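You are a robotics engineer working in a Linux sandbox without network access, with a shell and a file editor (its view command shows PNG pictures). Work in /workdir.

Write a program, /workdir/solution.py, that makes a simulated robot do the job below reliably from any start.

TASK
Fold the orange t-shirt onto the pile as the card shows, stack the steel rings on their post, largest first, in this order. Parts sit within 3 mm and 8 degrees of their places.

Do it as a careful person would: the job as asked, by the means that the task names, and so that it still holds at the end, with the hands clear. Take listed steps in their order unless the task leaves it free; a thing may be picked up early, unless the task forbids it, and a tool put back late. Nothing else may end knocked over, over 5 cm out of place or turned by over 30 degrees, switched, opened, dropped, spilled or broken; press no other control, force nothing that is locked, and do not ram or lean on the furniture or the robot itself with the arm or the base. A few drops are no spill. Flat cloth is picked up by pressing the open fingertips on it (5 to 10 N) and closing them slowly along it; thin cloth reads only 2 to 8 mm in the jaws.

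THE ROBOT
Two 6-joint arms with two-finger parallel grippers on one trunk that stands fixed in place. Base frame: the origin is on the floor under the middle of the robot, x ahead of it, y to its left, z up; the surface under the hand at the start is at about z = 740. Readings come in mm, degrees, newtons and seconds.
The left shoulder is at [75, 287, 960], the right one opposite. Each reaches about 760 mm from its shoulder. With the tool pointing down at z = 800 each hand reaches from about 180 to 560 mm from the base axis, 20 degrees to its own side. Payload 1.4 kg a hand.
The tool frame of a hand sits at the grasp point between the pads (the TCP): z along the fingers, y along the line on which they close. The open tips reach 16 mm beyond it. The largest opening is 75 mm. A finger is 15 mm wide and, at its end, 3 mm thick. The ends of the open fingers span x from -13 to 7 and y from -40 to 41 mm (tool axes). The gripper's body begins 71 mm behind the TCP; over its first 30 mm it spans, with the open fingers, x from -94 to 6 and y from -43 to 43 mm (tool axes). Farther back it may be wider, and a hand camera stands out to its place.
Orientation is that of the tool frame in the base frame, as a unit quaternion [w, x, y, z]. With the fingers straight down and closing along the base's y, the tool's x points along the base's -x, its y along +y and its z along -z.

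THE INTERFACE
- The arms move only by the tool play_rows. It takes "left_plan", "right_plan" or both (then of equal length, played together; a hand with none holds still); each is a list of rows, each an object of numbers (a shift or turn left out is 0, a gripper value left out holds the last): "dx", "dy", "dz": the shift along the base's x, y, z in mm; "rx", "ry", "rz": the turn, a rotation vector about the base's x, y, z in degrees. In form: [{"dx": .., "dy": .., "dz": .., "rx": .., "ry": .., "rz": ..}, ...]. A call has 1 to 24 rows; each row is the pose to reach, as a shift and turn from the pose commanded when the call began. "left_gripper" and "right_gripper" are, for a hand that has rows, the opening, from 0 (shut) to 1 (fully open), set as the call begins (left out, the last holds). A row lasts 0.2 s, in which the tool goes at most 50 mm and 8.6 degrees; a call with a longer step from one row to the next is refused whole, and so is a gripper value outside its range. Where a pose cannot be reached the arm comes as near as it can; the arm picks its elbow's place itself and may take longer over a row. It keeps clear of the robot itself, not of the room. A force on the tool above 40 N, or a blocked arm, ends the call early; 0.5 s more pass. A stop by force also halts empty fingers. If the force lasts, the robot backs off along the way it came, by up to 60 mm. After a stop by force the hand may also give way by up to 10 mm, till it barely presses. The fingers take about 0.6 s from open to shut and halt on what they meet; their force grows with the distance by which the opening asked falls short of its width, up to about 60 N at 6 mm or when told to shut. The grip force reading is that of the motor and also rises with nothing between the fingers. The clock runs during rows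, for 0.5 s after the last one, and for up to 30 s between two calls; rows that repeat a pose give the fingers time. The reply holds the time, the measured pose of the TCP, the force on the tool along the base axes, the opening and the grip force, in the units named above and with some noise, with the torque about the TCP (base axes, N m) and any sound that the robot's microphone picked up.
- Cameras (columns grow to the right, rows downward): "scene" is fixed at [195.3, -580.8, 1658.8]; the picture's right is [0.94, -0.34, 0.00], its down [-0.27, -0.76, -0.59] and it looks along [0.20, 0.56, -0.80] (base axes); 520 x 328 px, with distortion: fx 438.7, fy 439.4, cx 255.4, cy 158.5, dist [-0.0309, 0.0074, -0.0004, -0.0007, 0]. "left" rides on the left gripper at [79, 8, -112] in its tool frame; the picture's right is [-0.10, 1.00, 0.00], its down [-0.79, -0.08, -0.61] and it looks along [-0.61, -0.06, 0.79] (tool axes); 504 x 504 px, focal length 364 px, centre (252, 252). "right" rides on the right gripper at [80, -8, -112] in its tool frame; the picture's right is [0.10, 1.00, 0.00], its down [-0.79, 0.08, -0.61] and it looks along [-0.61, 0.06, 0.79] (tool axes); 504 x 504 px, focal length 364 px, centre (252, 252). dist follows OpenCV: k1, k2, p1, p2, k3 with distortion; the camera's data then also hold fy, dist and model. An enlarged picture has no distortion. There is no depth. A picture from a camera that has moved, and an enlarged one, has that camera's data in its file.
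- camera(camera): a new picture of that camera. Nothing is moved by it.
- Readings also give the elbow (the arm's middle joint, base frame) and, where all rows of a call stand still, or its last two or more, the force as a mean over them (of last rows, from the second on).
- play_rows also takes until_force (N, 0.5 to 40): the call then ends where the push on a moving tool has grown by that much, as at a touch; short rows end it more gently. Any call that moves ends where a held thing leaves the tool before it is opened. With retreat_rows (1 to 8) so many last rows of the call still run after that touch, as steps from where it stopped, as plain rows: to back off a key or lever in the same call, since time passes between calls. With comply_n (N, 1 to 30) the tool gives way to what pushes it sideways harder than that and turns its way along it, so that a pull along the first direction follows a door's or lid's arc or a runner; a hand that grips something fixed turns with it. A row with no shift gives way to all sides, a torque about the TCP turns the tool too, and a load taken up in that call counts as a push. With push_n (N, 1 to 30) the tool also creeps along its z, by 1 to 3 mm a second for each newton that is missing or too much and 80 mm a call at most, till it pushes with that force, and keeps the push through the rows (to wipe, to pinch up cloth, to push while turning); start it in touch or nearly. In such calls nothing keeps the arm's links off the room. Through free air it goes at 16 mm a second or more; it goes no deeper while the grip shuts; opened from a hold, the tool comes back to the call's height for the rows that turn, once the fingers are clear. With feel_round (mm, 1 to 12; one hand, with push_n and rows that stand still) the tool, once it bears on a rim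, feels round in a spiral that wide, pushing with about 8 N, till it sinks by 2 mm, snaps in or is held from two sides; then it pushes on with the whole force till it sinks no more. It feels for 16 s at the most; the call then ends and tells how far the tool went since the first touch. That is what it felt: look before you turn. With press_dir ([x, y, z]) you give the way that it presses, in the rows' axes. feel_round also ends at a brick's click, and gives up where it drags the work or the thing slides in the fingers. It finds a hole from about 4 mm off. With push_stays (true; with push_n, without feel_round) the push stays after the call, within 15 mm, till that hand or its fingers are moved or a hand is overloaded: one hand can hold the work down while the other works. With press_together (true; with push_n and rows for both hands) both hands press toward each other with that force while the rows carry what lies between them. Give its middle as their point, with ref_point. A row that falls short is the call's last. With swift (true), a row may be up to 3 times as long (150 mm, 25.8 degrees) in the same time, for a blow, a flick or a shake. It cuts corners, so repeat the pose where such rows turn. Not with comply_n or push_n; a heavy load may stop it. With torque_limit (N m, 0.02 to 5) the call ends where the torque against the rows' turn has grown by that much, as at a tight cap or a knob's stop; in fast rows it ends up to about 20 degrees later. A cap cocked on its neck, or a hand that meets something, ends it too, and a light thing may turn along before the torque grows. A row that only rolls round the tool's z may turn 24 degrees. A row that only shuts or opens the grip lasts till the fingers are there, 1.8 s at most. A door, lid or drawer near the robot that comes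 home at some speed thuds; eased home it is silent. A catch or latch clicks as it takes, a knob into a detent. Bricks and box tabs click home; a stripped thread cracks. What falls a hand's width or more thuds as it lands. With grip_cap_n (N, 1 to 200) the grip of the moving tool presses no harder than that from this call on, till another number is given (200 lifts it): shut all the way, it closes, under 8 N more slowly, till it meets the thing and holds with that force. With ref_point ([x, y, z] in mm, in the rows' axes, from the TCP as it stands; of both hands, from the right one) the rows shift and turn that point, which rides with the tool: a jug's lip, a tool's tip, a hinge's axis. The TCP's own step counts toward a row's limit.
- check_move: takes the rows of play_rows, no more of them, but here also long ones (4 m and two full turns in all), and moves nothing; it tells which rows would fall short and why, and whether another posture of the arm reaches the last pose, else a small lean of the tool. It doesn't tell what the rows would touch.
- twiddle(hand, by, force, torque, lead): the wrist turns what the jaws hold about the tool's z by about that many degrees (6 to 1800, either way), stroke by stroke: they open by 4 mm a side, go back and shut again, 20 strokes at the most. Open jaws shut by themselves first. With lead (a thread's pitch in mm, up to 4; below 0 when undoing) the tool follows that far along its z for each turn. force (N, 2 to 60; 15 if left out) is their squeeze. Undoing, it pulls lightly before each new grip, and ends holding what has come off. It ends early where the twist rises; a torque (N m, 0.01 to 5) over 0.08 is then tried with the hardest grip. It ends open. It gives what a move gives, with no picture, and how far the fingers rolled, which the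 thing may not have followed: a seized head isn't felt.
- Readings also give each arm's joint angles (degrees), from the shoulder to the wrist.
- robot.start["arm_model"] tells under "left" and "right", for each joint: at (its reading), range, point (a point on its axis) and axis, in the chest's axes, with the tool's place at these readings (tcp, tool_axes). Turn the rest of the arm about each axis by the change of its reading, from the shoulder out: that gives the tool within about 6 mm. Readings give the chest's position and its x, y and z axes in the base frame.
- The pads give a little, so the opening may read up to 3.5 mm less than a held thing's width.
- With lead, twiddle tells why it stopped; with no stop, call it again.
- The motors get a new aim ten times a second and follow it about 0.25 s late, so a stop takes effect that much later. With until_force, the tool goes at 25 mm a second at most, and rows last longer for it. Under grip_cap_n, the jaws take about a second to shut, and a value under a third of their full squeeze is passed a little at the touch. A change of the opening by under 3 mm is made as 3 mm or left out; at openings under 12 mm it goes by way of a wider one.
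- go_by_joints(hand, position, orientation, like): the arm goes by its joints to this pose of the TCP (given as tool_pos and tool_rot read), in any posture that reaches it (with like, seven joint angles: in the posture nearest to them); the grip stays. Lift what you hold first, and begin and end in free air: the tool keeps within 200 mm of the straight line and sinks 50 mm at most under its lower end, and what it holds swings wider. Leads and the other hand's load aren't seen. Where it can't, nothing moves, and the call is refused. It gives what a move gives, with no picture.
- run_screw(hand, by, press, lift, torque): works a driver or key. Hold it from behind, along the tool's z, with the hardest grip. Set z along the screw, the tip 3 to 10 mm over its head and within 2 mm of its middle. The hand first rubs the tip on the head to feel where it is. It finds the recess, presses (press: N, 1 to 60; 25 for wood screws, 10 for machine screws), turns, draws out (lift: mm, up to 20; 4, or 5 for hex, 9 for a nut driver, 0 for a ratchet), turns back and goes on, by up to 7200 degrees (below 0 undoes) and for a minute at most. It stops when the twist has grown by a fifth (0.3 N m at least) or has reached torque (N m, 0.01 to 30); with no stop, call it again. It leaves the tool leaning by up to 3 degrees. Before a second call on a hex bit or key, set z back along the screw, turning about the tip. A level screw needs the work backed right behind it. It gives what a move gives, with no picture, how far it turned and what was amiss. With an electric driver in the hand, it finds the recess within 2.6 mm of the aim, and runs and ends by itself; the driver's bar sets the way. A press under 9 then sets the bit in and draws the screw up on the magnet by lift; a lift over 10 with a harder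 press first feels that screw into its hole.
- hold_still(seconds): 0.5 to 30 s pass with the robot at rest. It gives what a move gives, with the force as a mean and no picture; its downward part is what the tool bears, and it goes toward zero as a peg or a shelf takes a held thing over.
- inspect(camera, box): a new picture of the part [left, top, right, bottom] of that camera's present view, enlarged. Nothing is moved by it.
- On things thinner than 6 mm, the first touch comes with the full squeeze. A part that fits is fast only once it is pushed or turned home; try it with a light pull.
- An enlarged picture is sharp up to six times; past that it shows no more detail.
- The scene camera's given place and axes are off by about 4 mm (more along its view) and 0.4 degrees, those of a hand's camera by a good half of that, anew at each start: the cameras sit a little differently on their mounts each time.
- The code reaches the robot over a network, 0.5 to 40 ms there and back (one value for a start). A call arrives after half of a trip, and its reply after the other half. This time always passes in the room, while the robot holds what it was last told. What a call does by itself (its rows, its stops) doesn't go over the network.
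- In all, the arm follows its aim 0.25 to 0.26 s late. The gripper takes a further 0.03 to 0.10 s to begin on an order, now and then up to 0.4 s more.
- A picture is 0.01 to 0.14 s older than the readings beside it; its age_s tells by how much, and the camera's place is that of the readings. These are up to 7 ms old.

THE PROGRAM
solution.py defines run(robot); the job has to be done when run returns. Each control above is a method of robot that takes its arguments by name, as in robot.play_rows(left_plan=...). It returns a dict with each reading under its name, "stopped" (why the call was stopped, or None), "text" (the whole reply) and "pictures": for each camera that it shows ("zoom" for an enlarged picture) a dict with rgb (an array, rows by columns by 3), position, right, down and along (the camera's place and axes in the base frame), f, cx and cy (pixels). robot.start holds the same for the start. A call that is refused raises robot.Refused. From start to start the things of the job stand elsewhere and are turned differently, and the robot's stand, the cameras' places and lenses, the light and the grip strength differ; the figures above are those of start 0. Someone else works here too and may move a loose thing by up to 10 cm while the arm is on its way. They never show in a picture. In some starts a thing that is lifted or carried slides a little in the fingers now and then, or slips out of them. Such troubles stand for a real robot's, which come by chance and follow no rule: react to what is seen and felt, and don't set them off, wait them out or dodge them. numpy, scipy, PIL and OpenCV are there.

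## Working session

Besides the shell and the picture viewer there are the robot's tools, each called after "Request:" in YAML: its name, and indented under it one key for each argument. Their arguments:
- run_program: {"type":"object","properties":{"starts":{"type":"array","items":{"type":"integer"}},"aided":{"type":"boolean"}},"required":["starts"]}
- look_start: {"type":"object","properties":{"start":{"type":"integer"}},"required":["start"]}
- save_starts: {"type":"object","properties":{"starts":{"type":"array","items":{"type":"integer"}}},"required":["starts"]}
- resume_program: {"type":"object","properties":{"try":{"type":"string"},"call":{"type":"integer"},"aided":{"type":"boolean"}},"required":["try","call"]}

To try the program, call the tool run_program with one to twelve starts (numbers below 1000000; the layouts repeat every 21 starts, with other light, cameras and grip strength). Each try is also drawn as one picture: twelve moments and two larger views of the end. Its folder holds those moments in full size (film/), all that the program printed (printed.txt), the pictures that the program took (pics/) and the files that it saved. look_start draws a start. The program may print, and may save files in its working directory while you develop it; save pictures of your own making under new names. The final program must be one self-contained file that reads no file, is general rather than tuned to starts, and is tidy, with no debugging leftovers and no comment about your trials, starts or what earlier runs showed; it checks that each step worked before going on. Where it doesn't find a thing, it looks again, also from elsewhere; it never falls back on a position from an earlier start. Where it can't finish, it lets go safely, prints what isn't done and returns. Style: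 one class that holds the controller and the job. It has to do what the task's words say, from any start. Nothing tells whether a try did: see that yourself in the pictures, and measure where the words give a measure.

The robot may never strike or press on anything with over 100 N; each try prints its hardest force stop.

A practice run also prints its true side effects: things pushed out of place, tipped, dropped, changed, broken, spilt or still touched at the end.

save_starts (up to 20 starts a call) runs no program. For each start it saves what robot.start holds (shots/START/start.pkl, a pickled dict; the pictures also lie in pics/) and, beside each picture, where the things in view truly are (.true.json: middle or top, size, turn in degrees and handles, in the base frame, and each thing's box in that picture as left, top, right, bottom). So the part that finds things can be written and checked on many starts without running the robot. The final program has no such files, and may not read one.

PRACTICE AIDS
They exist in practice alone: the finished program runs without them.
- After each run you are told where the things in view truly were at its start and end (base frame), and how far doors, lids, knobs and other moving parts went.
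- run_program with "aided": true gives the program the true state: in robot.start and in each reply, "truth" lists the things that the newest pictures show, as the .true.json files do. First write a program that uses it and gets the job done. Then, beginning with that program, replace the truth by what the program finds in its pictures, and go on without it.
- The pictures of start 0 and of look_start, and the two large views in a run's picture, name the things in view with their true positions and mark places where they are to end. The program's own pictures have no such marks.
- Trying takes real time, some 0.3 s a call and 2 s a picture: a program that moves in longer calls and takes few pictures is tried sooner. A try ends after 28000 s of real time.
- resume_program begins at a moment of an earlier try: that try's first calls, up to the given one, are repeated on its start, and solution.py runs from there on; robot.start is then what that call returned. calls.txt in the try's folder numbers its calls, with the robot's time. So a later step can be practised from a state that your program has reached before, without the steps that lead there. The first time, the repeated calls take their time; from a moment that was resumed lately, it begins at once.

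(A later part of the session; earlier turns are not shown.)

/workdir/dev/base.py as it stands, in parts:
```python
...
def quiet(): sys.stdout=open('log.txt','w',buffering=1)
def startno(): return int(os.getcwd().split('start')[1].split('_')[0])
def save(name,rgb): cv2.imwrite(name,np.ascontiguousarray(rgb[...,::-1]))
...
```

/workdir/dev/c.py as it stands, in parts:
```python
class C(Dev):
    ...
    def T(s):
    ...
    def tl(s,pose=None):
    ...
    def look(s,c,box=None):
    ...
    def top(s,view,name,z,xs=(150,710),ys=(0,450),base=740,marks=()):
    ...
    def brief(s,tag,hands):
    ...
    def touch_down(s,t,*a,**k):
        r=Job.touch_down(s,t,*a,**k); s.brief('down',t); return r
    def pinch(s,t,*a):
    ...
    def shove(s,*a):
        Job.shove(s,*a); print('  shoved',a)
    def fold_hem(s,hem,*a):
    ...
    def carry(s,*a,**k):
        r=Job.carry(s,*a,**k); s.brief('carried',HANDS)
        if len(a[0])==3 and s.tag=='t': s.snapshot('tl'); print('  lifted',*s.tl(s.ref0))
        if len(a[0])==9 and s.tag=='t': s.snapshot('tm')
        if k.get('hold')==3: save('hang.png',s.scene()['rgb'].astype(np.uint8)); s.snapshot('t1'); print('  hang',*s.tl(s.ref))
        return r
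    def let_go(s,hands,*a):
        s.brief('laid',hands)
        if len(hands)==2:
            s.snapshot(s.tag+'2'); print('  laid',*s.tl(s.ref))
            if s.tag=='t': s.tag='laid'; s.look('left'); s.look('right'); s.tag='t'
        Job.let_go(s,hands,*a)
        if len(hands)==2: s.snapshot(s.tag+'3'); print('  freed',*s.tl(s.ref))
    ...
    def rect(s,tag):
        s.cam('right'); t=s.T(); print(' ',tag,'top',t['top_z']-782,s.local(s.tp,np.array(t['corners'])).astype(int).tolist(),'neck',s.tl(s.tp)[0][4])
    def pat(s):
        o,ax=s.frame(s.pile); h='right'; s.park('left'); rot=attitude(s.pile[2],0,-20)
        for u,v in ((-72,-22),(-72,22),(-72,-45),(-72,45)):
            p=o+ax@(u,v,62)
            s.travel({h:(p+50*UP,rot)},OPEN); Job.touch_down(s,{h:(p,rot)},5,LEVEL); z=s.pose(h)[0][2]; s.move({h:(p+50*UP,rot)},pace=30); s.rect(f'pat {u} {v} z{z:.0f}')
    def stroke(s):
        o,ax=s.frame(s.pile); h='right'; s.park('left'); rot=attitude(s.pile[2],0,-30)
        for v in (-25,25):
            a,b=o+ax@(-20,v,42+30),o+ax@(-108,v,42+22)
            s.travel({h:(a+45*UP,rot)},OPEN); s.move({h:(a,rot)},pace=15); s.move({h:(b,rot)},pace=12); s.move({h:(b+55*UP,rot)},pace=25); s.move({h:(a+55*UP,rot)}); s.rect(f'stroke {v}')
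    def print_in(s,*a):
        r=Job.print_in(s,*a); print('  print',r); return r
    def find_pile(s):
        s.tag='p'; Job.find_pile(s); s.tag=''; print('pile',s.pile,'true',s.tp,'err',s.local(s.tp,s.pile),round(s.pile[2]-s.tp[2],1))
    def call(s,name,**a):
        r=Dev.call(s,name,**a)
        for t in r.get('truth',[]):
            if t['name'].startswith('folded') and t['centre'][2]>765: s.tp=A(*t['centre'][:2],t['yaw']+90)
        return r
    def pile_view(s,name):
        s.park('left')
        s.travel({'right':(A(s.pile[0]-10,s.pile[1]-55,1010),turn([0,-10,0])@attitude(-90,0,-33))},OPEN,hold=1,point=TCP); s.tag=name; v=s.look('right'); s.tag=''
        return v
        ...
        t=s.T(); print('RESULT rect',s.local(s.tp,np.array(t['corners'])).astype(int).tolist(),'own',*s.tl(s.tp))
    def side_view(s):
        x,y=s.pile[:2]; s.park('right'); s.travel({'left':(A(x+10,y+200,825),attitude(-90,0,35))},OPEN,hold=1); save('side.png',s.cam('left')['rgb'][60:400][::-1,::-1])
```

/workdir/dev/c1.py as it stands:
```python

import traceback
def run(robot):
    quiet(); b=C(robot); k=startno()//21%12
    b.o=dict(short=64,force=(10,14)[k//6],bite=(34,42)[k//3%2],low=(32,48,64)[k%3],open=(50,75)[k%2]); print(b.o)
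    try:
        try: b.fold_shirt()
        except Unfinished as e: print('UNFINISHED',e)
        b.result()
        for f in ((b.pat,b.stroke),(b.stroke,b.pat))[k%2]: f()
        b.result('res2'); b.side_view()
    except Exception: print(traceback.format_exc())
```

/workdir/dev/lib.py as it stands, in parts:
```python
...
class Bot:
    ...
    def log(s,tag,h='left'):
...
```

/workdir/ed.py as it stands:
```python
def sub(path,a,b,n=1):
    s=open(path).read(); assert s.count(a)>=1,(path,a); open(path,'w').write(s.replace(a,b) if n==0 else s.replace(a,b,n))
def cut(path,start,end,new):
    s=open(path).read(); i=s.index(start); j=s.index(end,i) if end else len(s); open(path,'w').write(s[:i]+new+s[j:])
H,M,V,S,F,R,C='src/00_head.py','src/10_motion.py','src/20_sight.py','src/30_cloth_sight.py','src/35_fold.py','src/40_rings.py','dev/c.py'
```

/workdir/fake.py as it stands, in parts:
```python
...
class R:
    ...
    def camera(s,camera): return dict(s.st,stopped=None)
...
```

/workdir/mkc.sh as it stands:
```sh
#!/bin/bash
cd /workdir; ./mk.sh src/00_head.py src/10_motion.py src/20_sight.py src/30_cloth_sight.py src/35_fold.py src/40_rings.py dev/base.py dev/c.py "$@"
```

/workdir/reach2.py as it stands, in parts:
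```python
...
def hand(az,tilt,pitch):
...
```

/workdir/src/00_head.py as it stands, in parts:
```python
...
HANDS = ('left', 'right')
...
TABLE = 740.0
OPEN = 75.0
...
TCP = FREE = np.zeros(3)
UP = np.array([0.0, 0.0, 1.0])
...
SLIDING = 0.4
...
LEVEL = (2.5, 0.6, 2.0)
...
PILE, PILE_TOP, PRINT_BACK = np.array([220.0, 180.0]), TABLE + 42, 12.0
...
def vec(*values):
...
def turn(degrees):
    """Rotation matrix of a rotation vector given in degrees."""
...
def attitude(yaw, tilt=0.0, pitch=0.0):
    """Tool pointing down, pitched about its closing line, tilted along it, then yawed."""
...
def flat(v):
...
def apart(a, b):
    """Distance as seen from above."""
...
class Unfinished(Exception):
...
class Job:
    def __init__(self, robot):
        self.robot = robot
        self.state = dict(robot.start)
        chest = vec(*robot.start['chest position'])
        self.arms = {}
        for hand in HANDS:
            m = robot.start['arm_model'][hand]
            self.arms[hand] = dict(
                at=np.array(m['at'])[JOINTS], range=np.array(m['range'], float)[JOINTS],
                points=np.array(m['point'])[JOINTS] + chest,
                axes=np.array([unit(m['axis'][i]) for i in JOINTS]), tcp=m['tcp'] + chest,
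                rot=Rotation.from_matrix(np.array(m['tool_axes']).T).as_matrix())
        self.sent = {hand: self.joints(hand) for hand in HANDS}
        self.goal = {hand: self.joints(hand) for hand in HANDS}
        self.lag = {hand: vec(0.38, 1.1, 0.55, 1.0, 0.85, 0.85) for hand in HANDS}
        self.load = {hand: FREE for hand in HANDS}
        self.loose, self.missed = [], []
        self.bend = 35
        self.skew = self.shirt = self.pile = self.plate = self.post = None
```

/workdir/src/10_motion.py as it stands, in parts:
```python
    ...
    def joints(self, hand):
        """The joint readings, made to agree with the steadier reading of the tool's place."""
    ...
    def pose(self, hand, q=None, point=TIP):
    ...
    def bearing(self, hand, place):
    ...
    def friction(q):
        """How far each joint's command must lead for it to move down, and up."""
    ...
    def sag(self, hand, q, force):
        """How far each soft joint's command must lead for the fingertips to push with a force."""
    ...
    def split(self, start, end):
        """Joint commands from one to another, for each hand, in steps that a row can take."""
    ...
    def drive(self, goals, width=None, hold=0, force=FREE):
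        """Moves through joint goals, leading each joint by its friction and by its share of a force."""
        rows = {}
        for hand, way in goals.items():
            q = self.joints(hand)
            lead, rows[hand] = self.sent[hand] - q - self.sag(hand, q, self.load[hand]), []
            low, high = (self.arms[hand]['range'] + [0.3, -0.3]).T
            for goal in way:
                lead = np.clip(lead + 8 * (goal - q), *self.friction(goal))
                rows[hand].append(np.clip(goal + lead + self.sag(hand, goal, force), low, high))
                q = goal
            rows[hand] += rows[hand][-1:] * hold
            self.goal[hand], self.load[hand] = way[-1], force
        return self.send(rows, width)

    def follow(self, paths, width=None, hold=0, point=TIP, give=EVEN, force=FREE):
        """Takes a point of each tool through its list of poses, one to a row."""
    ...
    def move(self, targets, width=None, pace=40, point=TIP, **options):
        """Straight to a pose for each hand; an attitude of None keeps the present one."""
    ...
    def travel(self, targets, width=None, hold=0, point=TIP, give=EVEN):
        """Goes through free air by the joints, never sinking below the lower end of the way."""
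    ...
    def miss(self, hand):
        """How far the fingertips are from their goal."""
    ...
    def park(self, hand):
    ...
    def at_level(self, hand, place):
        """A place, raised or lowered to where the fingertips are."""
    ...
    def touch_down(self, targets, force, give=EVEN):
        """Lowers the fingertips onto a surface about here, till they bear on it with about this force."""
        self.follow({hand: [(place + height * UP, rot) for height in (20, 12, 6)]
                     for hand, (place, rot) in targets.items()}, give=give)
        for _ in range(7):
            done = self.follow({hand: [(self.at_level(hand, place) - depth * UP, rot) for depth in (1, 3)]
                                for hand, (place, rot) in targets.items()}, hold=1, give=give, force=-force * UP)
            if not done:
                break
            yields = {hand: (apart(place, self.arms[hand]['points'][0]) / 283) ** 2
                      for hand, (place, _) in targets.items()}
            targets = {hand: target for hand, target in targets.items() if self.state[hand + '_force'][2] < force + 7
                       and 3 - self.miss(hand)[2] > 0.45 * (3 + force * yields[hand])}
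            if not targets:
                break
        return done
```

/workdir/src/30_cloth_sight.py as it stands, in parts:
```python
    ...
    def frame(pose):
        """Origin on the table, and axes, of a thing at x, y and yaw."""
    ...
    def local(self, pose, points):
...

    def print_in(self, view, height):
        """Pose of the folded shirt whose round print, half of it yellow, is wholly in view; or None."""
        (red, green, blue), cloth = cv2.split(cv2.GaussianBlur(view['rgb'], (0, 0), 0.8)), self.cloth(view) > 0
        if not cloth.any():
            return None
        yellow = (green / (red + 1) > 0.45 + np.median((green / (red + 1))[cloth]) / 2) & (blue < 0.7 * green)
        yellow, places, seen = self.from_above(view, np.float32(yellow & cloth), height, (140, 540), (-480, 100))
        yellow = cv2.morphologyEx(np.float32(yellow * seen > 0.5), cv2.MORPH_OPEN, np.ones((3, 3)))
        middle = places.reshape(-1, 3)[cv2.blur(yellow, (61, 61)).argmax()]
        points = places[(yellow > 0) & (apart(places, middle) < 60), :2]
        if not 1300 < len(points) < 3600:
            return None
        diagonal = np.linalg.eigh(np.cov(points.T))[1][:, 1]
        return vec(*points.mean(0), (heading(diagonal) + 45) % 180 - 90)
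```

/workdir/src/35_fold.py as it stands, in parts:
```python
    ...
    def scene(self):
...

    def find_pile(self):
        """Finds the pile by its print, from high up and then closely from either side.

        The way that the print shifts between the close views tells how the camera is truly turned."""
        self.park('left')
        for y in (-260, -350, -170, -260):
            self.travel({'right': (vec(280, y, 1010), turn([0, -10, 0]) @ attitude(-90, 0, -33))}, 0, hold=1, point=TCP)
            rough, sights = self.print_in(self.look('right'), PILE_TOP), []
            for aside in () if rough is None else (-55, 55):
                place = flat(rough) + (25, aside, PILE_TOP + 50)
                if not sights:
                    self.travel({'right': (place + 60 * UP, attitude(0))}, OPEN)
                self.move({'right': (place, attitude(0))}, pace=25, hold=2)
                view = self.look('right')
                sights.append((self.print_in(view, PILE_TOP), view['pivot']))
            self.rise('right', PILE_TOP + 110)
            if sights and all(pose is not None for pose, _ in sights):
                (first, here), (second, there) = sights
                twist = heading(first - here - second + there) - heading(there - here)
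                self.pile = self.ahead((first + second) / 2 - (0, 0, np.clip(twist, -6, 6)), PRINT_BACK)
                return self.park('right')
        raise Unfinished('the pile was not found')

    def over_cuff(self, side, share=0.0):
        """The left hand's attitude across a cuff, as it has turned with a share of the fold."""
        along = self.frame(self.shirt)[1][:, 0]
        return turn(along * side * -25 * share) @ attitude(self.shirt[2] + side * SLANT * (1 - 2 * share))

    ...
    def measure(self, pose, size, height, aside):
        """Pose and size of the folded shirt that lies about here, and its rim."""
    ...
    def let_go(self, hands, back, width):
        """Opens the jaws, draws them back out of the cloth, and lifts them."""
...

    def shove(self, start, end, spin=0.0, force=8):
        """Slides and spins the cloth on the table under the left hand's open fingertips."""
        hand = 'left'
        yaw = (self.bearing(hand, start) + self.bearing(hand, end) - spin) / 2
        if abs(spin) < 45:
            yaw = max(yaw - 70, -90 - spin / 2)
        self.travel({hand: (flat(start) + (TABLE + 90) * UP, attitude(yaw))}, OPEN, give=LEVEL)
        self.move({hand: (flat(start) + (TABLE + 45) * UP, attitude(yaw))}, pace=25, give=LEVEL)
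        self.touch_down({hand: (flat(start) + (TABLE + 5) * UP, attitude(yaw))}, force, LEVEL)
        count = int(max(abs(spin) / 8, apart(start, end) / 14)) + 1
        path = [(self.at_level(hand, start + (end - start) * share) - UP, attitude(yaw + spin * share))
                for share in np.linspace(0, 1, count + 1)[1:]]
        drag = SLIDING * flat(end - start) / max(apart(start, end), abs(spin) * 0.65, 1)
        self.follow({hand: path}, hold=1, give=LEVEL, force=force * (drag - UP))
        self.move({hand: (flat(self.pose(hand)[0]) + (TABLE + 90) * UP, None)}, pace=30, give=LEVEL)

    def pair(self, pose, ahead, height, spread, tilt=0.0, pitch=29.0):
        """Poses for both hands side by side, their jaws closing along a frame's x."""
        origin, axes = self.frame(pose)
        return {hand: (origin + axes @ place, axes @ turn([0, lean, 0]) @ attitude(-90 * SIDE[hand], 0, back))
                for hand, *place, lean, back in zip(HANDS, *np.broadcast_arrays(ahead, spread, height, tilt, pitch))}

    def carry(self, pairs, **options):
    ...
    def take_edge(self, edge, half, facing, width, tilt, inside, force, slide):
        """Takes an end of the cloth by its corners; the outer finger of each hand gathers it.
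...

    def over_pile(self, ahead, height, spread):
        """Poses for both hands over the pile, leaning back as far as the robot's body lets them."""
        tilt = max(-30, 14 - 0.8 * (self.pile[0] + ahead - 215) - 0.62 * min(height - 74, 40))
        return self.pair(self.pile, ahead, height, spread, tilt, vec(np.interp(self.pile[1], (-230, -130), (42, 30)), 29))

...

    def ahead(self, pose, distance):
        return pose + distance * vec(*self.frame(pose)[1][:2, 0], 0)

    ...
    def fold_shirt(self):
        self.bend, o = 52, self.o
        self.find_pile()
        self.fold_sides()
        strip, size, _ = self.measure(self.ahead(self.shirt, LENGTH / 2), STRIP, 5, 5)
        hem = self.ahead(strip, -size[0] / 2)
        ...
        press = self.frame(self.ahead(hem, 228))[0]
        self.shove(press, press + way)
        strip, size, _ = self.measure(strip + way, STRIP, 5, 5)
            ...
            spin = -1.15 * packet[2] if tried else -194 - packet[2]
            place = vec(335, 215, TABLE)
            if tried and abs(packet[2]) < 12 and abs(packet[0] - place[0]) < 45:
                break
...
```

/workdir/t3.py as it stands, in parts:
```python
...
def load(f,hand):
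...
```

```bash
cd /workdir && python3 - <<'E'
import pickle,glob,numpy as np,re
from lib import *
np.set_printoptions(precision=1,suppress=True,linewidth=200)
j=J; out=[]
for d in sorted(glob.glob('runs/030*')):
    row=[]
    tp=np.array(re.search(r'true \[(.*?)\]',open(d+'/log.txt').read()).group(1).split(),float)
    for f in sorted(glob.glob(d+'/v00?_pright.pkl'))[-3:]:
        v=pickle.load(open(f,'rb')); v['rgb']=v['rgb'].astype(np.float32); p=j.print_in(v,782); row+=[*j.local(tp,j.ahead(p,12)),p[2]-tp[2]]
    f=glob.glob(d+'/v*_resright.pkl')[0]; v=pickle.load(open(f,'rb')); v['rgb']=v['rgb'].astype(np.float32); p=j.print_in(v,805)
    print(d[-4:],np.array(row),'| res',p is not None and (j.local(tp,j.ahead(p,12)),round(p[2]-tp[2],1))); out.append(row)
print(np.mean(out,0),np.std(out,0))
E
```

```text
1512 [  1.7   6.4  -4.4  -0.4   4.7  -4.9 -12.6  10.1  -5.7] | res (array([-5. ,  2.9]), np.float64(-4.6))
1534 [  6.6 -10.   -0.8   0.1  10.4   0.1  -5.3  17.1  -1.9] | res (array([31.3, 10.7]), np.float64(-9.3))
1556 [-21.1  -7.    1.3  -6.6 -12.7   0.8   0.6  -6.5   2.3] | res (array([ 13.1, -14.2]), np.float64(-7.6))
1579 [  5.1 -10.   -2.3   4.   -0.8  -1.9  -2.8  11.5  -3.3] | res (array([14.8, 24.5]), np.float64(3.0))
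1601 [-7.7  3.1  0.7 -5.3 -6.3  1.  -2.6 -2.5  1.2] | res (array([ 14.3, -16.5]), np.float64(-1.3))
1624 [  1.2 -13.    2.6  -5.    4.9   3.4  -3.7  13.2   1.6] | res (array([ 8.6, -1. ]), np.float64(2.3))
1646 [ -9.6 -11.3  -1.   -0.2  -5.6  -1.6  -2.1   2.5  -2.1] | res (array([-0.1, 12.6]), np.float64(5.9))
1670 [-5.1 -2.2  0.7 -6.7 -2.4  1.9 -3.   3.2  1.4] | res (array([  4.5, -14.6]), np.float64(-2.7))
1692 [18.2  3.2  0.3 -0.1 11.   1.2 -4.5 20.8  7.6] | res (array([50.8, 43.2]), np.float64(9.6))
1715 [-0.2 -0.1 -3.7 -0.2  2.6 -4.6 -9.8 12.3 -5.3] | res (array([30.9, 14.8]), np.float64(0.8))
1740 [-15.1   6.9  -2.   -1.9 -11.7  -3.1  -4.4 -10.4  -1.6] | res (array([ 10.3, -18.2]), np.float64(-8.1))
1762 [-5.6 -0.3  5.9 -4.6 -3.1  3.4  2.1  1.6  2.3] | res (array([8.6, 5.6]), np.float64(19.7))
[-2.6 -2.8 -0.2 -2.2 -0.8 -0.4 -4.   6.1 -0.3] [10.   6.8  2.7  3.2  7.4  2.7  3.8  9.2  3.6]
```

```bash
cd /workdir && cp -r src src_030 && python3 - <<'E'
from ed import *
cut(F,"    def find_pile(self):","    def over_cuff",'''    def over(self, place):
        """A picture of the pile from high up, with the right hand's camera."""
        self.park('left')
        self.travel({'right': (flat(place) + (-10, -85, 1010), turn([0, -10, 0]) @ attitude(-90, 0, -33))},
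                    0, hold=1, point=TCP)
        return self.look('right')

    def find_pile(self):
        """Finds the pile by its print, and notes the place from which it is seen well."""
        for y in (-175, -265, -85, -175):
            self.perch = self.print_in(self.over(vec(290, y)), PILE_TOP)
            seen = None if self.perch is None else self.print_in(self.over(self.perch), PILE_TOP)
            if seen is not None:
                self.pile = self.ahead(seen, PRINT_BACK)
                return self.park('right')
        raise Unfinished('the pile was not found')

''')
cut(F,"    def shove(self","    def pair(",'''    def shove(self, hand, yaw, start, end, spin=0.0, force=8):
        """Slides and spins the cloth under a hand's open fingertips."""
        self.travel({hand: (start + 90 * UP, attitude(yaw))}, OPEN, give=LEVEL)
        self.move({hand: (start + 45 * UP, attitude(yaw))}, pace=25, give=LEVEL)
        self.touch_down({hand: (start + 5 * UP, attitude(yaw))}, force, LEVEL)
        count = int(max(abs(spin) / 8, apart(start, end) / 14)) + 1
        path = [(self.at_level(hand, start + (end - start) * share) - UP, attitude(yaw + spin * share))
                for share in np.linspace(0, 1, count + 1)[1:]]
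        drag = SLIDING * flat(end - start) / max(apart(start, end), abs(spin) * 0.65, 1)
        self.follow({hand: path}, hold=1, give=LEVEL, force=force * (drag - UP))
        self.move({hand: (flat(self.pose(hand)[0]) + (start[2] + 90) * UP, None)}, pace=30, give=LEVEL)

    def slide(self, start, end, spin=0.0, force=8):
        """Shoves the shirt on the table with the left hand."""
        yaw = (self.bearing('left', start) + self.bearing('left', end) - spin) / 2
        self.shove('left', yaw if abs(spin) > 45 else max(yaw - 70, -90 - spin / 2), start, end, spin, force)

''')
cut(F,"    def over_pile(","    def ahead(",'''    def over_pile(self, ahead, height, spread, tilt):
        """Poses for both hands over the pile."""
        return self.pair(self.pile, ahead, height, spread, tilt, vec(np.interp(self.pile[1], (-230, -130), (42, 30)), 29))

    def turn_over(self, collar, length, half):
        """Hangs the packet from its shoulders, with the hem pinched to them, and lays it on the pile."""
        o = self.o
        width, tilt, inside, low = o['bite'], o['tilt'], -3, o['low']
        held = self.take_edge(collar, half, 1, width, tilt, inside, 4, o['slide'])
        if held is None:
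            return False
        (ends, sides, levels), taken = held, inside + width
        hang, spread, start = length - taken, sides + (2, -2), taken + 40
        self.carry([self.pair(collar, ends + 3 * k, levels + 6 + 22 * k, spread, -tilt) for k in (1, 2, 3)], hold=1)
        self.carry([self.pair(collar, ends + 9 + (start - 9 - ends) * share, 76 + hang * share, spread,
                              -tilt + (tilt - 25) * share) for share in np.linspace(0, 1, 10)[1:]])
        spread = spread - spread.mean()
        near, end = -100, 106 - taken
        here, there = self.ahead(collar, start), self.ahead(self.pile, near)
        pitch = vec(np.interp(self.pile[1], (-230, -130), (42, 30)), 29)
        self.carry([self.pair(here + (there - here) * share, 0, hang + 76, spread, -25, 29 + (pitch - 29) * share)
                    for share in (1 - np.cos(np.linspace(0, np.pi, 19)[1:])) / 2], hold=3)
        path = [self.over_pile(near, height, spread, -25) for height in np.linspace(hang + 76, hang + 32, 5)[1:]]
        path += [self.over_pile(end + (near - end) * rest ** 1.6, 42 + low + (hang - 10 - low) * rest ** 1.15, spread,
                                o['lean'] - (25 + o['lean']) * rest) for rest in np.linspace(1, 0, 19)[1:]]
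        self.carry(path)
        self.let_go(HANDS, 10 * UP + 25 * self.frame(self.pile)[1][:, 0], 60)
        return True

    def square_up(self):
        """Shoves the laid shirt till its print lies where that of the one below it does."""
        for tried in range(3):
            seen = self.print_in(self.over(self.perch), PILE_TOP + 20)
            if seen is None:
                return False
            packet = self.ahead(seen, PRINT_BACK - 4)
            spin = self.pile[2] - packet[2]
            if apart(packet, self.pile) < 7 and abs(spin) < 3 or tried == 2:
                return True
            self.shove('right', -spin / 2, *(flat(pose) + (PILE_TOP + 12) * UP for pose in (packet, self.pile)),
                       spin, self.o['force'])

''')
sub(F,"self.shove(press, press + way)","self.slide(press, press + way)")
cut(F,"            place = vec(335, 215, TABLE)","        self.bend = 35",'''            place = vec(405, 200, TABLE)
            if tried and abs(packet[2]) < 12 and abs(packet[0] - 395) < 35:
                break
            self.slide(self.frame(packet)[0], place, spin, 10)
            packet, size, rim = self.measure(flat(place), PILE, 10, 35)
        ends = np.percentile(self.local(packet, rim)[:, 0], (2, 95)) + (10, 0)
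        self.turn_over(self.ahead(packet, ends[0]), ends[1] - ends[0], size[1] / 2)
        self.square_up()
''')
sub(H,"self.skew = self.shirt = self.pile =","self.skew = self.shirt = self.pile = self.perch =")
sub(H,"        self.load = {hand: FREE for hand in HANDS}\n","        self.load = {hand: FREE for hand in HANDS}\n        self.drag = {hand: 0.0 for hand in HANDS}\n")
sub(M,"""            for goal in way:
                lead = np.clip(lead + 8 * (goal - q), *self.friction(goal))
                rows[hand].append(np.clip(goal + lead + self.sag(hand, goal, force), low, high))
""","""            push = force - self.drag[hand] * (force[2] < 0) * UP
            for goal in way:
                lead = np.clip(lead + 8 * (goal - q), *self.friction(goal))
                rows[hand].append(np.clip(goal + lead + self.sag(hand, goal, push), low, high))
""")
sub(M,"self.goal[hand], self.load[hand] = way[-1], force","self.goal[hand], self.load[hand] = way[-1], push")
cut(M,"            yields = {hand:","            if not targets:",'''            for hand, (place, _) in list(targets.items()):
                felt, yields = self.state[hand + '_force'][2], (apart(place, self.arms[hand]['points'][0]) / 283) ** 2
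                halted = 3 - self.miss(hand)[2] < 0.45 * (3 + force * yields)
                if halted and felt < force / 2 and self.drag[hand] < 6:
                    self.drag[hand] += 2
                elif halted or felt > force + 7:
                    del targets[hand]
''')
sub(M,"        for _ in range(7):\n            done = self.follow({hand: [(self.at_level","        targets = dict(targets)\n        for _ in range(8):\n            done = self.follow({hand: [(self.at_level")
# dev
cut(C,"    def pat(s):","    def print_in",'''    def pat(s):
        o,ax=s.frame(s.pile); h='right'; s.park('left'); rot=attitude(s.pile[2],0,-20)
        for u,v in ((-78,-40),(-78,40)):
            p=o+ax@(u,v,62)
            s.travel({h:(p+50*UP,rot)},OPEN); Job.touch_down(s,{h:(p,rot)},5,LEVEL); z=s.pose(h)[0][2]; s.move({h:(p+50*UP,rot)},pace=30); s.rect(f'pat {u} {v} z{z:.0f}')
    rn=0
    def over(s,place):
        v=Job.over(s,place)
        if s.tag!='p':
            x,y=s.pile[:2].astype(int); s.top(v,f'res{s.rn}',800,(x-170,x+170),(y-170,y+170),782); s.rn+=1
            t=s.T(); print('RESULT rect',s.local(s.tp,np.array(t['corners'])).astype(int).tolist(),'own',*s.tl(s.tp),'pile',s.tp)
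        return v
    rec=[]
    def drive(s,goals,width=None,hold=0,force=FREE):
        q0={h:s.joints(h) for h in goals}; l0=dict(s.load); r=Job.drive(s,goals,width,hold,force)
        for h in goals: s.rec.append(dict(n=s.n,h=h,q0=q0[h],way=np.array(goals[h]),hold=hold,force=s.load[h],before=l0[h],sent=s.sent[h],q=s.joints(h),ok=r,F=s.state[h+'_force'],sag=s.sag(h,goals[h][-1],s.load[h])))
        return r
''')
cut(C,"    def pile_view","    def side_view","")
sub(C,"r=Job.touch_down(s,t,*a,**k); s.brief('down',t); return r","r=Job.touch_down(s,t,*a,**k); s.brief(f'down {list(s.drag.values())}',t); return r")
sub(C,"print('  shoved',a)","print('  shoved',a); s.brief('up',[a[0]])")
sub(C,"            if s.tag=='t': s.tag='laid'; s.look('left'); s.look('right'); s.tag='t'\n","")
sub(C,"save('hang.png',s.scene()['rgb'].astype(np.uint8)); ","")
open('dev/c2.py','w').write('''
import traceback
def run(robot):
    quiet(); b=C(robot); k=startno()//21%12
    b.o=dict(short=(40,28)[k%2],bite=(42,54)[k//2%2],tilt=(10,22,16)[k%3],slide=(0.6,1.0)[k//6],lean=(0,20,-15)[k//4],low=(26,34)[k//3%2],force=(4,8)[(k+k//2)%2]); print(b.o)
    try:
        try: b.fold_shirt()
        except Unfinished as e: print('UNFINISHED',e)
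        b.pat(); b.over(b.perch); b.side_view()
    except Exception: print(traceback.format_exc())
    pickle.dump(b.rec,open('rec.pkl','wb'))
''')
E
./mkc.sh dev/c2.py; for n in 0 4; do python3 fake.py $n /workdir/fk.py; tail -n 32 /tmp/f_start$n/log.txt | cut -c1-200; done
```

```text
o7 [[185, 127, 2], [182, 460, 2], [527, 550, 3], [533, 45, 3], [618, 298, 2]] top 8.0
  box [353.1 225.    0.6] [222.  182.6] ends [-111.9  112.2] L [92, 92, 92, 0, 0] R [92, 92, 92, 92, 92]
CHECK turn 129
  turn (array([251.3, 223.9,   0.6]), np.float64(213.34387348311606), np.float64(91.31233958525453))
  corner [-8.  72.3]  corner [ -8.  -73.3]  [139] down [6.0, 6.0] t=246.9 rt=11 | [244.4 301.2 745.5] e[-15.7   5.    3.5] z[ 0.1 -0.5] Fz0.5 o42.00000000000001 | [241.1 105.  744.7] e[-20.6 -45.7   1
  corner [-10.   70.3]  corner [-10.  -70.3]  [144] down [6.0, 6.0] t=254.7 rt=11 | [242.5 297.  745.1] e[-17.7   2.7   1.6] z[ 0.1 -0.5] Fz0.5 o42.00000000000001 | [239.9 107.7 745. ] e[-21.8 -45.9  
  [148] shut t=257.9 rt=11 | [276.2 301.3 744.8] e[ 3.7  6.9 -0.4] z[ 0.2 -0.4] Fz0.5 o3 | [258.3 114.5 744.1] e[-15.8 -39.4   0.3] z[0.1 0.4] Fz0.2 o3
  held [[26.0, 6.0], [77.0, -109.0], [-1.0, -1.0]] [[-67, -96, 2], [-66, 236, 2], [279, 323, 3], [279, -181, 3], [367, 70, 2]] top 8.0
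  [151] carried t=260.9 rt=11 | [289.1 300.8 817.6] e[ 3.9 -2.6  6.1] z[ 0.2 -0.5] Fz0.5 o3 | [270.5 117.4 825.7] e[ 3.2  4.9 14.4] z[0.1 0.5] Fz0.2 o3
  lifted [[-67, -96, 2], [-66, 236, 2], [279, 323, 3], [279, -181, 3], [367, 70, 2]] top 8.0
  [154] carried t=265.5 rt=12 | [328.5 302.  997.1] e[-0.9 -1.9  6.8] z[ 0.4 -0.5] Fz0.5 o3 | [ 336.2  109.  1004.8] e[ 4.7 -4.2 14.5] z[0.4 0.5] Fz0.2 o3
  [157] carried t=274.9 rt=12 | [185.8 -64.9 992.5] e[ 0.5 -5.6  2.1] z[ 0.4 -0.5] Fz0.5 o3 | [ 195.8 -247.7  993.9] e[-0.7  2.   3.5] z[0.3 0.5] Fz0.2 o3
  hang [[-87, 306, 2], [-72, 639, 2], [276, 711, 3], [256, 206, 3], [354, 455, 2]] top 8.0
  [160] carried t=284.7 rt=12 | [352.  -48.7 803.5] e[ 0.   0.8 -4.5] z[ 0.  -0.5] Fz0.5 o3 | [ 361.8 -240.8  805.6] e[-1.4 -0.9 -2.4] z[-0.   0.5] Fz0.2 o3
  [160] laid t=284.7 rt=12 | [352.  -48.7 803.5] e[ 0.   0.8 -4.5] z[ 0.  -0.5] Fz0.5 o3 | [ 361.8 -240.8  805.6] e[-1.4 -0.9 -2.4] z[-0.   0.5] Fz0.2 o3
  laid [[-87, 306, 2], [-72, 639, 2], [276, 711, 3], [256, 206, 3], [354, 455, 2]] top 8.0
  freed [[-87, 306, 2], [-72, 639, 2], [276, 711, 3], [256, 206, 3], [354, 455, 2]] top 8.0
RESULT rect [[-72, 639], [-87, 306], [256, 206], [276, 711]] own [[-87, 306, 2], [-72, 639, 2], [276, 711, 3], [256, 206, 3], [354, 455, 2]] top 8.0 pile [ 288. -175.    3.]
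  print [ 276.3 -153.5    3. ]
  [177] down [6.0, 6.0] t=309.5 rt=13 | [ 282.9 -153.9  743.3] e[-1.5 -0.8  2.9] z[-0. -0.] Fz0.2 o75.0
  shoved ('right', np.float64(-0.16373480399131068), array([ 284.3, -153.1,  794. ]), array([ 290.7, -148.7,  794. ]), np.float64(0.32746960798262137), 4)
  [179] up t=312.1 rt=13 | [ 302.  -143.7  893.1] e[1.6 1.3 9.1] z[0. 0.] Fz0.2 o75.0
RESULT rect [[-72, 639], [-87, 306], [256, 206], [276, 711]] own [[-87, 306, 2], [-72, 639, 2], [276, 711, 3], [256, 206, 3], [354, 455, 2]] top 8.0 pile [ 288. -175.    3.]
  print [ 276.3 -153.5    3. ]
  [188] down [6.0, 6.0] t=325.3 rt=14 | [ 282.9 -153.9  743.3] e[-1.5 -0.8  2.9] z[-0. -0.] Fz0.2 o75.0
  shoved ('right', np.float64(-0.16373480399131068), array([ 284.3, -153.1,  794. ]), array([ 290.7, -148.7,  794. ]), np.float64(0.32746960798262137), 4)
  [190] up t=327.9 rt=14 | [ 302.  -143.7  893.1] e[1.6 1.3 9.1] z[0. 0.] Fz0.2 o75.0
RESULT rect [[-72, 639], [-87, 306], [256, 206], [276, 711]] own [[-87, 306, 2], [-72, 639, 2], [276, 711, 3], [256, 206, 3], [354, 455, 2]] top 8.0 pile [ 288. -175.    3.]
  print [ 276.3 -153.5    3. ]
  pat -78 -40 z744 top -34.0 [[-72, 639], [-87, 306], [256, 206], [276, 711]] neck [354, 455, 2]
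  pat -78 40 z743 top -34.0 [[-72, 639], [-87, 306], [256, 206], [276, 711]] neck [354, 455, 2]
RESULT rect [[-72, 639], [-87, 306], [256, 206], [276, 711]] own [[-87, 306, 2], [-72, 639, 2], [276, 711, 3], [256, 206, 3], [354, 455, 2]] top 8.0 pile [ 288. -175.    3.]
o5 [[228, -4, 2], [203, 328, 2], [542, 440, 3], [580, -64, 3], [648, 195, 2]] top 8.0
  box [389.1 106.7   4.4] [221.8 182.5] ends [-111.9  112.2] L [92, 92, 92, 92, 92] R [0, 0, 0, 0, 92]
CHECK turn 112
  turn (array([287.6,  98.9,   4.4]), np.float64(213.61299170192697), np.float64(91.244876730811))
  corner [-9.  71.2]  corner [ -9.  -75.2]  [122] down [6.0, 6.0] t=209.0 rt=9 | [255.2 188.1 743.8] e[-35.6  17.5   2.7] z[ 0.1 -0.4] Fz-0.1 o42.00000000000001 | [275.8 -11.3 744.3] e[-26.2 -35.9   0
  corner [-10.   65.2]  corner [  0.  -66.2]  [127] down [6.0, 6.0] t=216.8 rt=10 | [257.8 188.  744.1] e[-33.4  23.4   0.7] z[ 0.1 -0.4] Fz-0.1 o42.00000000000001 | [274.9  -3.8 744.5] e[-26.5 -37.3 
  [131] shut t=220.0 rt=10 | [282.2 181.1 743.9] e[-21.4  15.5   0.1] z[ 0.1 -0.4] Fz-0.1 o3 | [296.7   6.7 744. ] e[-17.  -27.8   0.4] z[0.1 0.4] Fz0.0 o3
  held [[1.0, 2.0], [82.0, -93.0], [-2.0, -1.0]] [[-67, -98, 2], [-66, 234, 2], [279, 320, 3], [279, -184, 3], [366, 68, 2]] top 8.0
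  [134] carried t=223.0 rt=10 | [300.6 180.9 816. ] e[ 9.6 -2.9  5.6] z[ 0.2 -0.5] Fz-0.1 o3 | [309.7   9.5 821.6] e[ 3.8  4.1 10.8] z[0.1 0.5] Fz0.0 o3
  lifted [[-67, -98, 2], [-66, 234, 2], [279, 320, 3], [279, -184, 3], [366, 68, 2]] top 8.0
  [137] carried t=227.6 rt=10 | [367.8 192.9 990.2] e[ 7.9  3.8 -0.5] z[ 0.4 -0.4] Fz-0.1 o3 | [ 377.6    6.3 1001.4] e[ 3.9 -4.3 10.8] z[0.4 0.5] Fz0.0 o3
  [140] carried t=237.0 rt=11 | [190.9 -66.  989.4] e[ 5.2 -1.  -1.2] z[ 0.4 -0.5] Fz-0.1 o3 | [ 194.4 -241.9  996.4] e[-1.7  1.9  5.8] z[0.3 0.5] Fz0.0 o3
  hang [[-100, 237, 2], [-108, 570, 2], [236, 664, 3], [247, 159, 3], [329, 414, 2]] top 8.0
  [143] carried t=246.8 rt=11 | [358.  -55.  803.1] e[ 5.6  0.3 -4.9] z[-0.  -0.5] Fz-0.1 o3 | [ 361.5 -234.8  805.6] e[-1.3 -0.9 -2.4] z[-0.   0.5] Fz0.0 o3
  [143] laid t=246.8 rt=11 | [358.  -55.  803.1] e[ 5.6  0.3 -4.9] z[-0.  -0.5] Fz-0.1 o3 | [ 361.5 -234.8  805.6] e[-1.3 -0.9 -2.4] z[-0.   0.5] Fz0.0 o3
  laid [[-100, 237, 2], [-108, 570, 2], [236, 664, 3], [247, 159, 3], [329, 414, 2]] top 8.0
  freed [[-100, 237, 2], [-108, 570, 2], [236, 664, 3], [247, 159, 3], [329, 414, 2]] top 8.0
RESULT rect [[-108, 570], [-100, 237], [247, 159], [236, 664]] own [[-100, 237, 2], [-108, 570, 2], [236, 664, 3], [247, 159, 3], [329, 414, 2]] top 8.0 pile [ 341. -236.    3.]
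  print [ 276.4 -153.6    3.4]
  [160] down [6.0, 6.0] t=271.8 rt=12 | [ 282.8 -153.9  743.3] e[-1.6 -0.8  2.9] z[-0. -0.] Fz0.0 o75.0
  shoved ('right', np.float64(-0.0014167238546392014), array([ 284.4, -153.1,  794. ]), array([ 290.8, -148.6,  794. ]), np.float64(0.0028334477092784027), 4)
  [162] up t=274.4 rt=12 | [ 301.9 -143.5  893.1] e[1.6 1.3 9.1] z[0. 0.] Fz0.0 o75.0
RESULT rect [[-108, 570], [-100, 237], [247, 159], [236, 664]] own [[-100, 237, 2], [-108, 570, 2], [236, 664, 3], [247, 159, 3], [329, 414, 2]] top 8.0 pile [ 341. -236.    3.]
  print [ 276.4 -153.6    3.4]
  [171] down [6.0, 6.0] t=287.8 rt=13 | [ 282.8 -153.9  743.3] e[-1.6 -0.8  2.9] z[-0. -0.] Fz0.0 o75.0
  shoved ('right', np.float64(-0.0014167238546392014), array([ 284.4, -153.1,  794. ]), array([ 290.8, -148.6,  794. ]), np.float64(0.0028334477092784027), 4)
  [173] up t=290.4 rt=13 | [ 301.9 -143.5  893.1] e[1.6 1.3 9.1] z[0. 0.] Fz0.0 o75.0
RESULT rect [[-108, 570], [-100, 237], [247, 159], [236, 664]] own [[-100, 237, 2], [-108, 570, 2], [236, 664, 3], [247, 159, 3], [329, 414, 2]] top 8.0 pile [ 341. -236.    3.]
  print [ 276.4 -153.6    3.4]
  pat -78 -40 z744 top -34.0 [[-108, 570], [-100, 237], [247, 159], [236, 664]] neck [329, 414, 2]
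  pat -78 40 z743 top -34.0 [[-108, 570], [-100, 237], [247, 159], [236, 664]] neck [329, 414, 2]
RESULT rect [[-108, 570], [-100, 237], [247, 159], [236, 664]] own [[-100, 237, 2], [-108, 570, 2], [236, 664, 3], [247, 159, 3], [329, 414, 2]] top 8.0 pile [ 341. -236.    3.]
```

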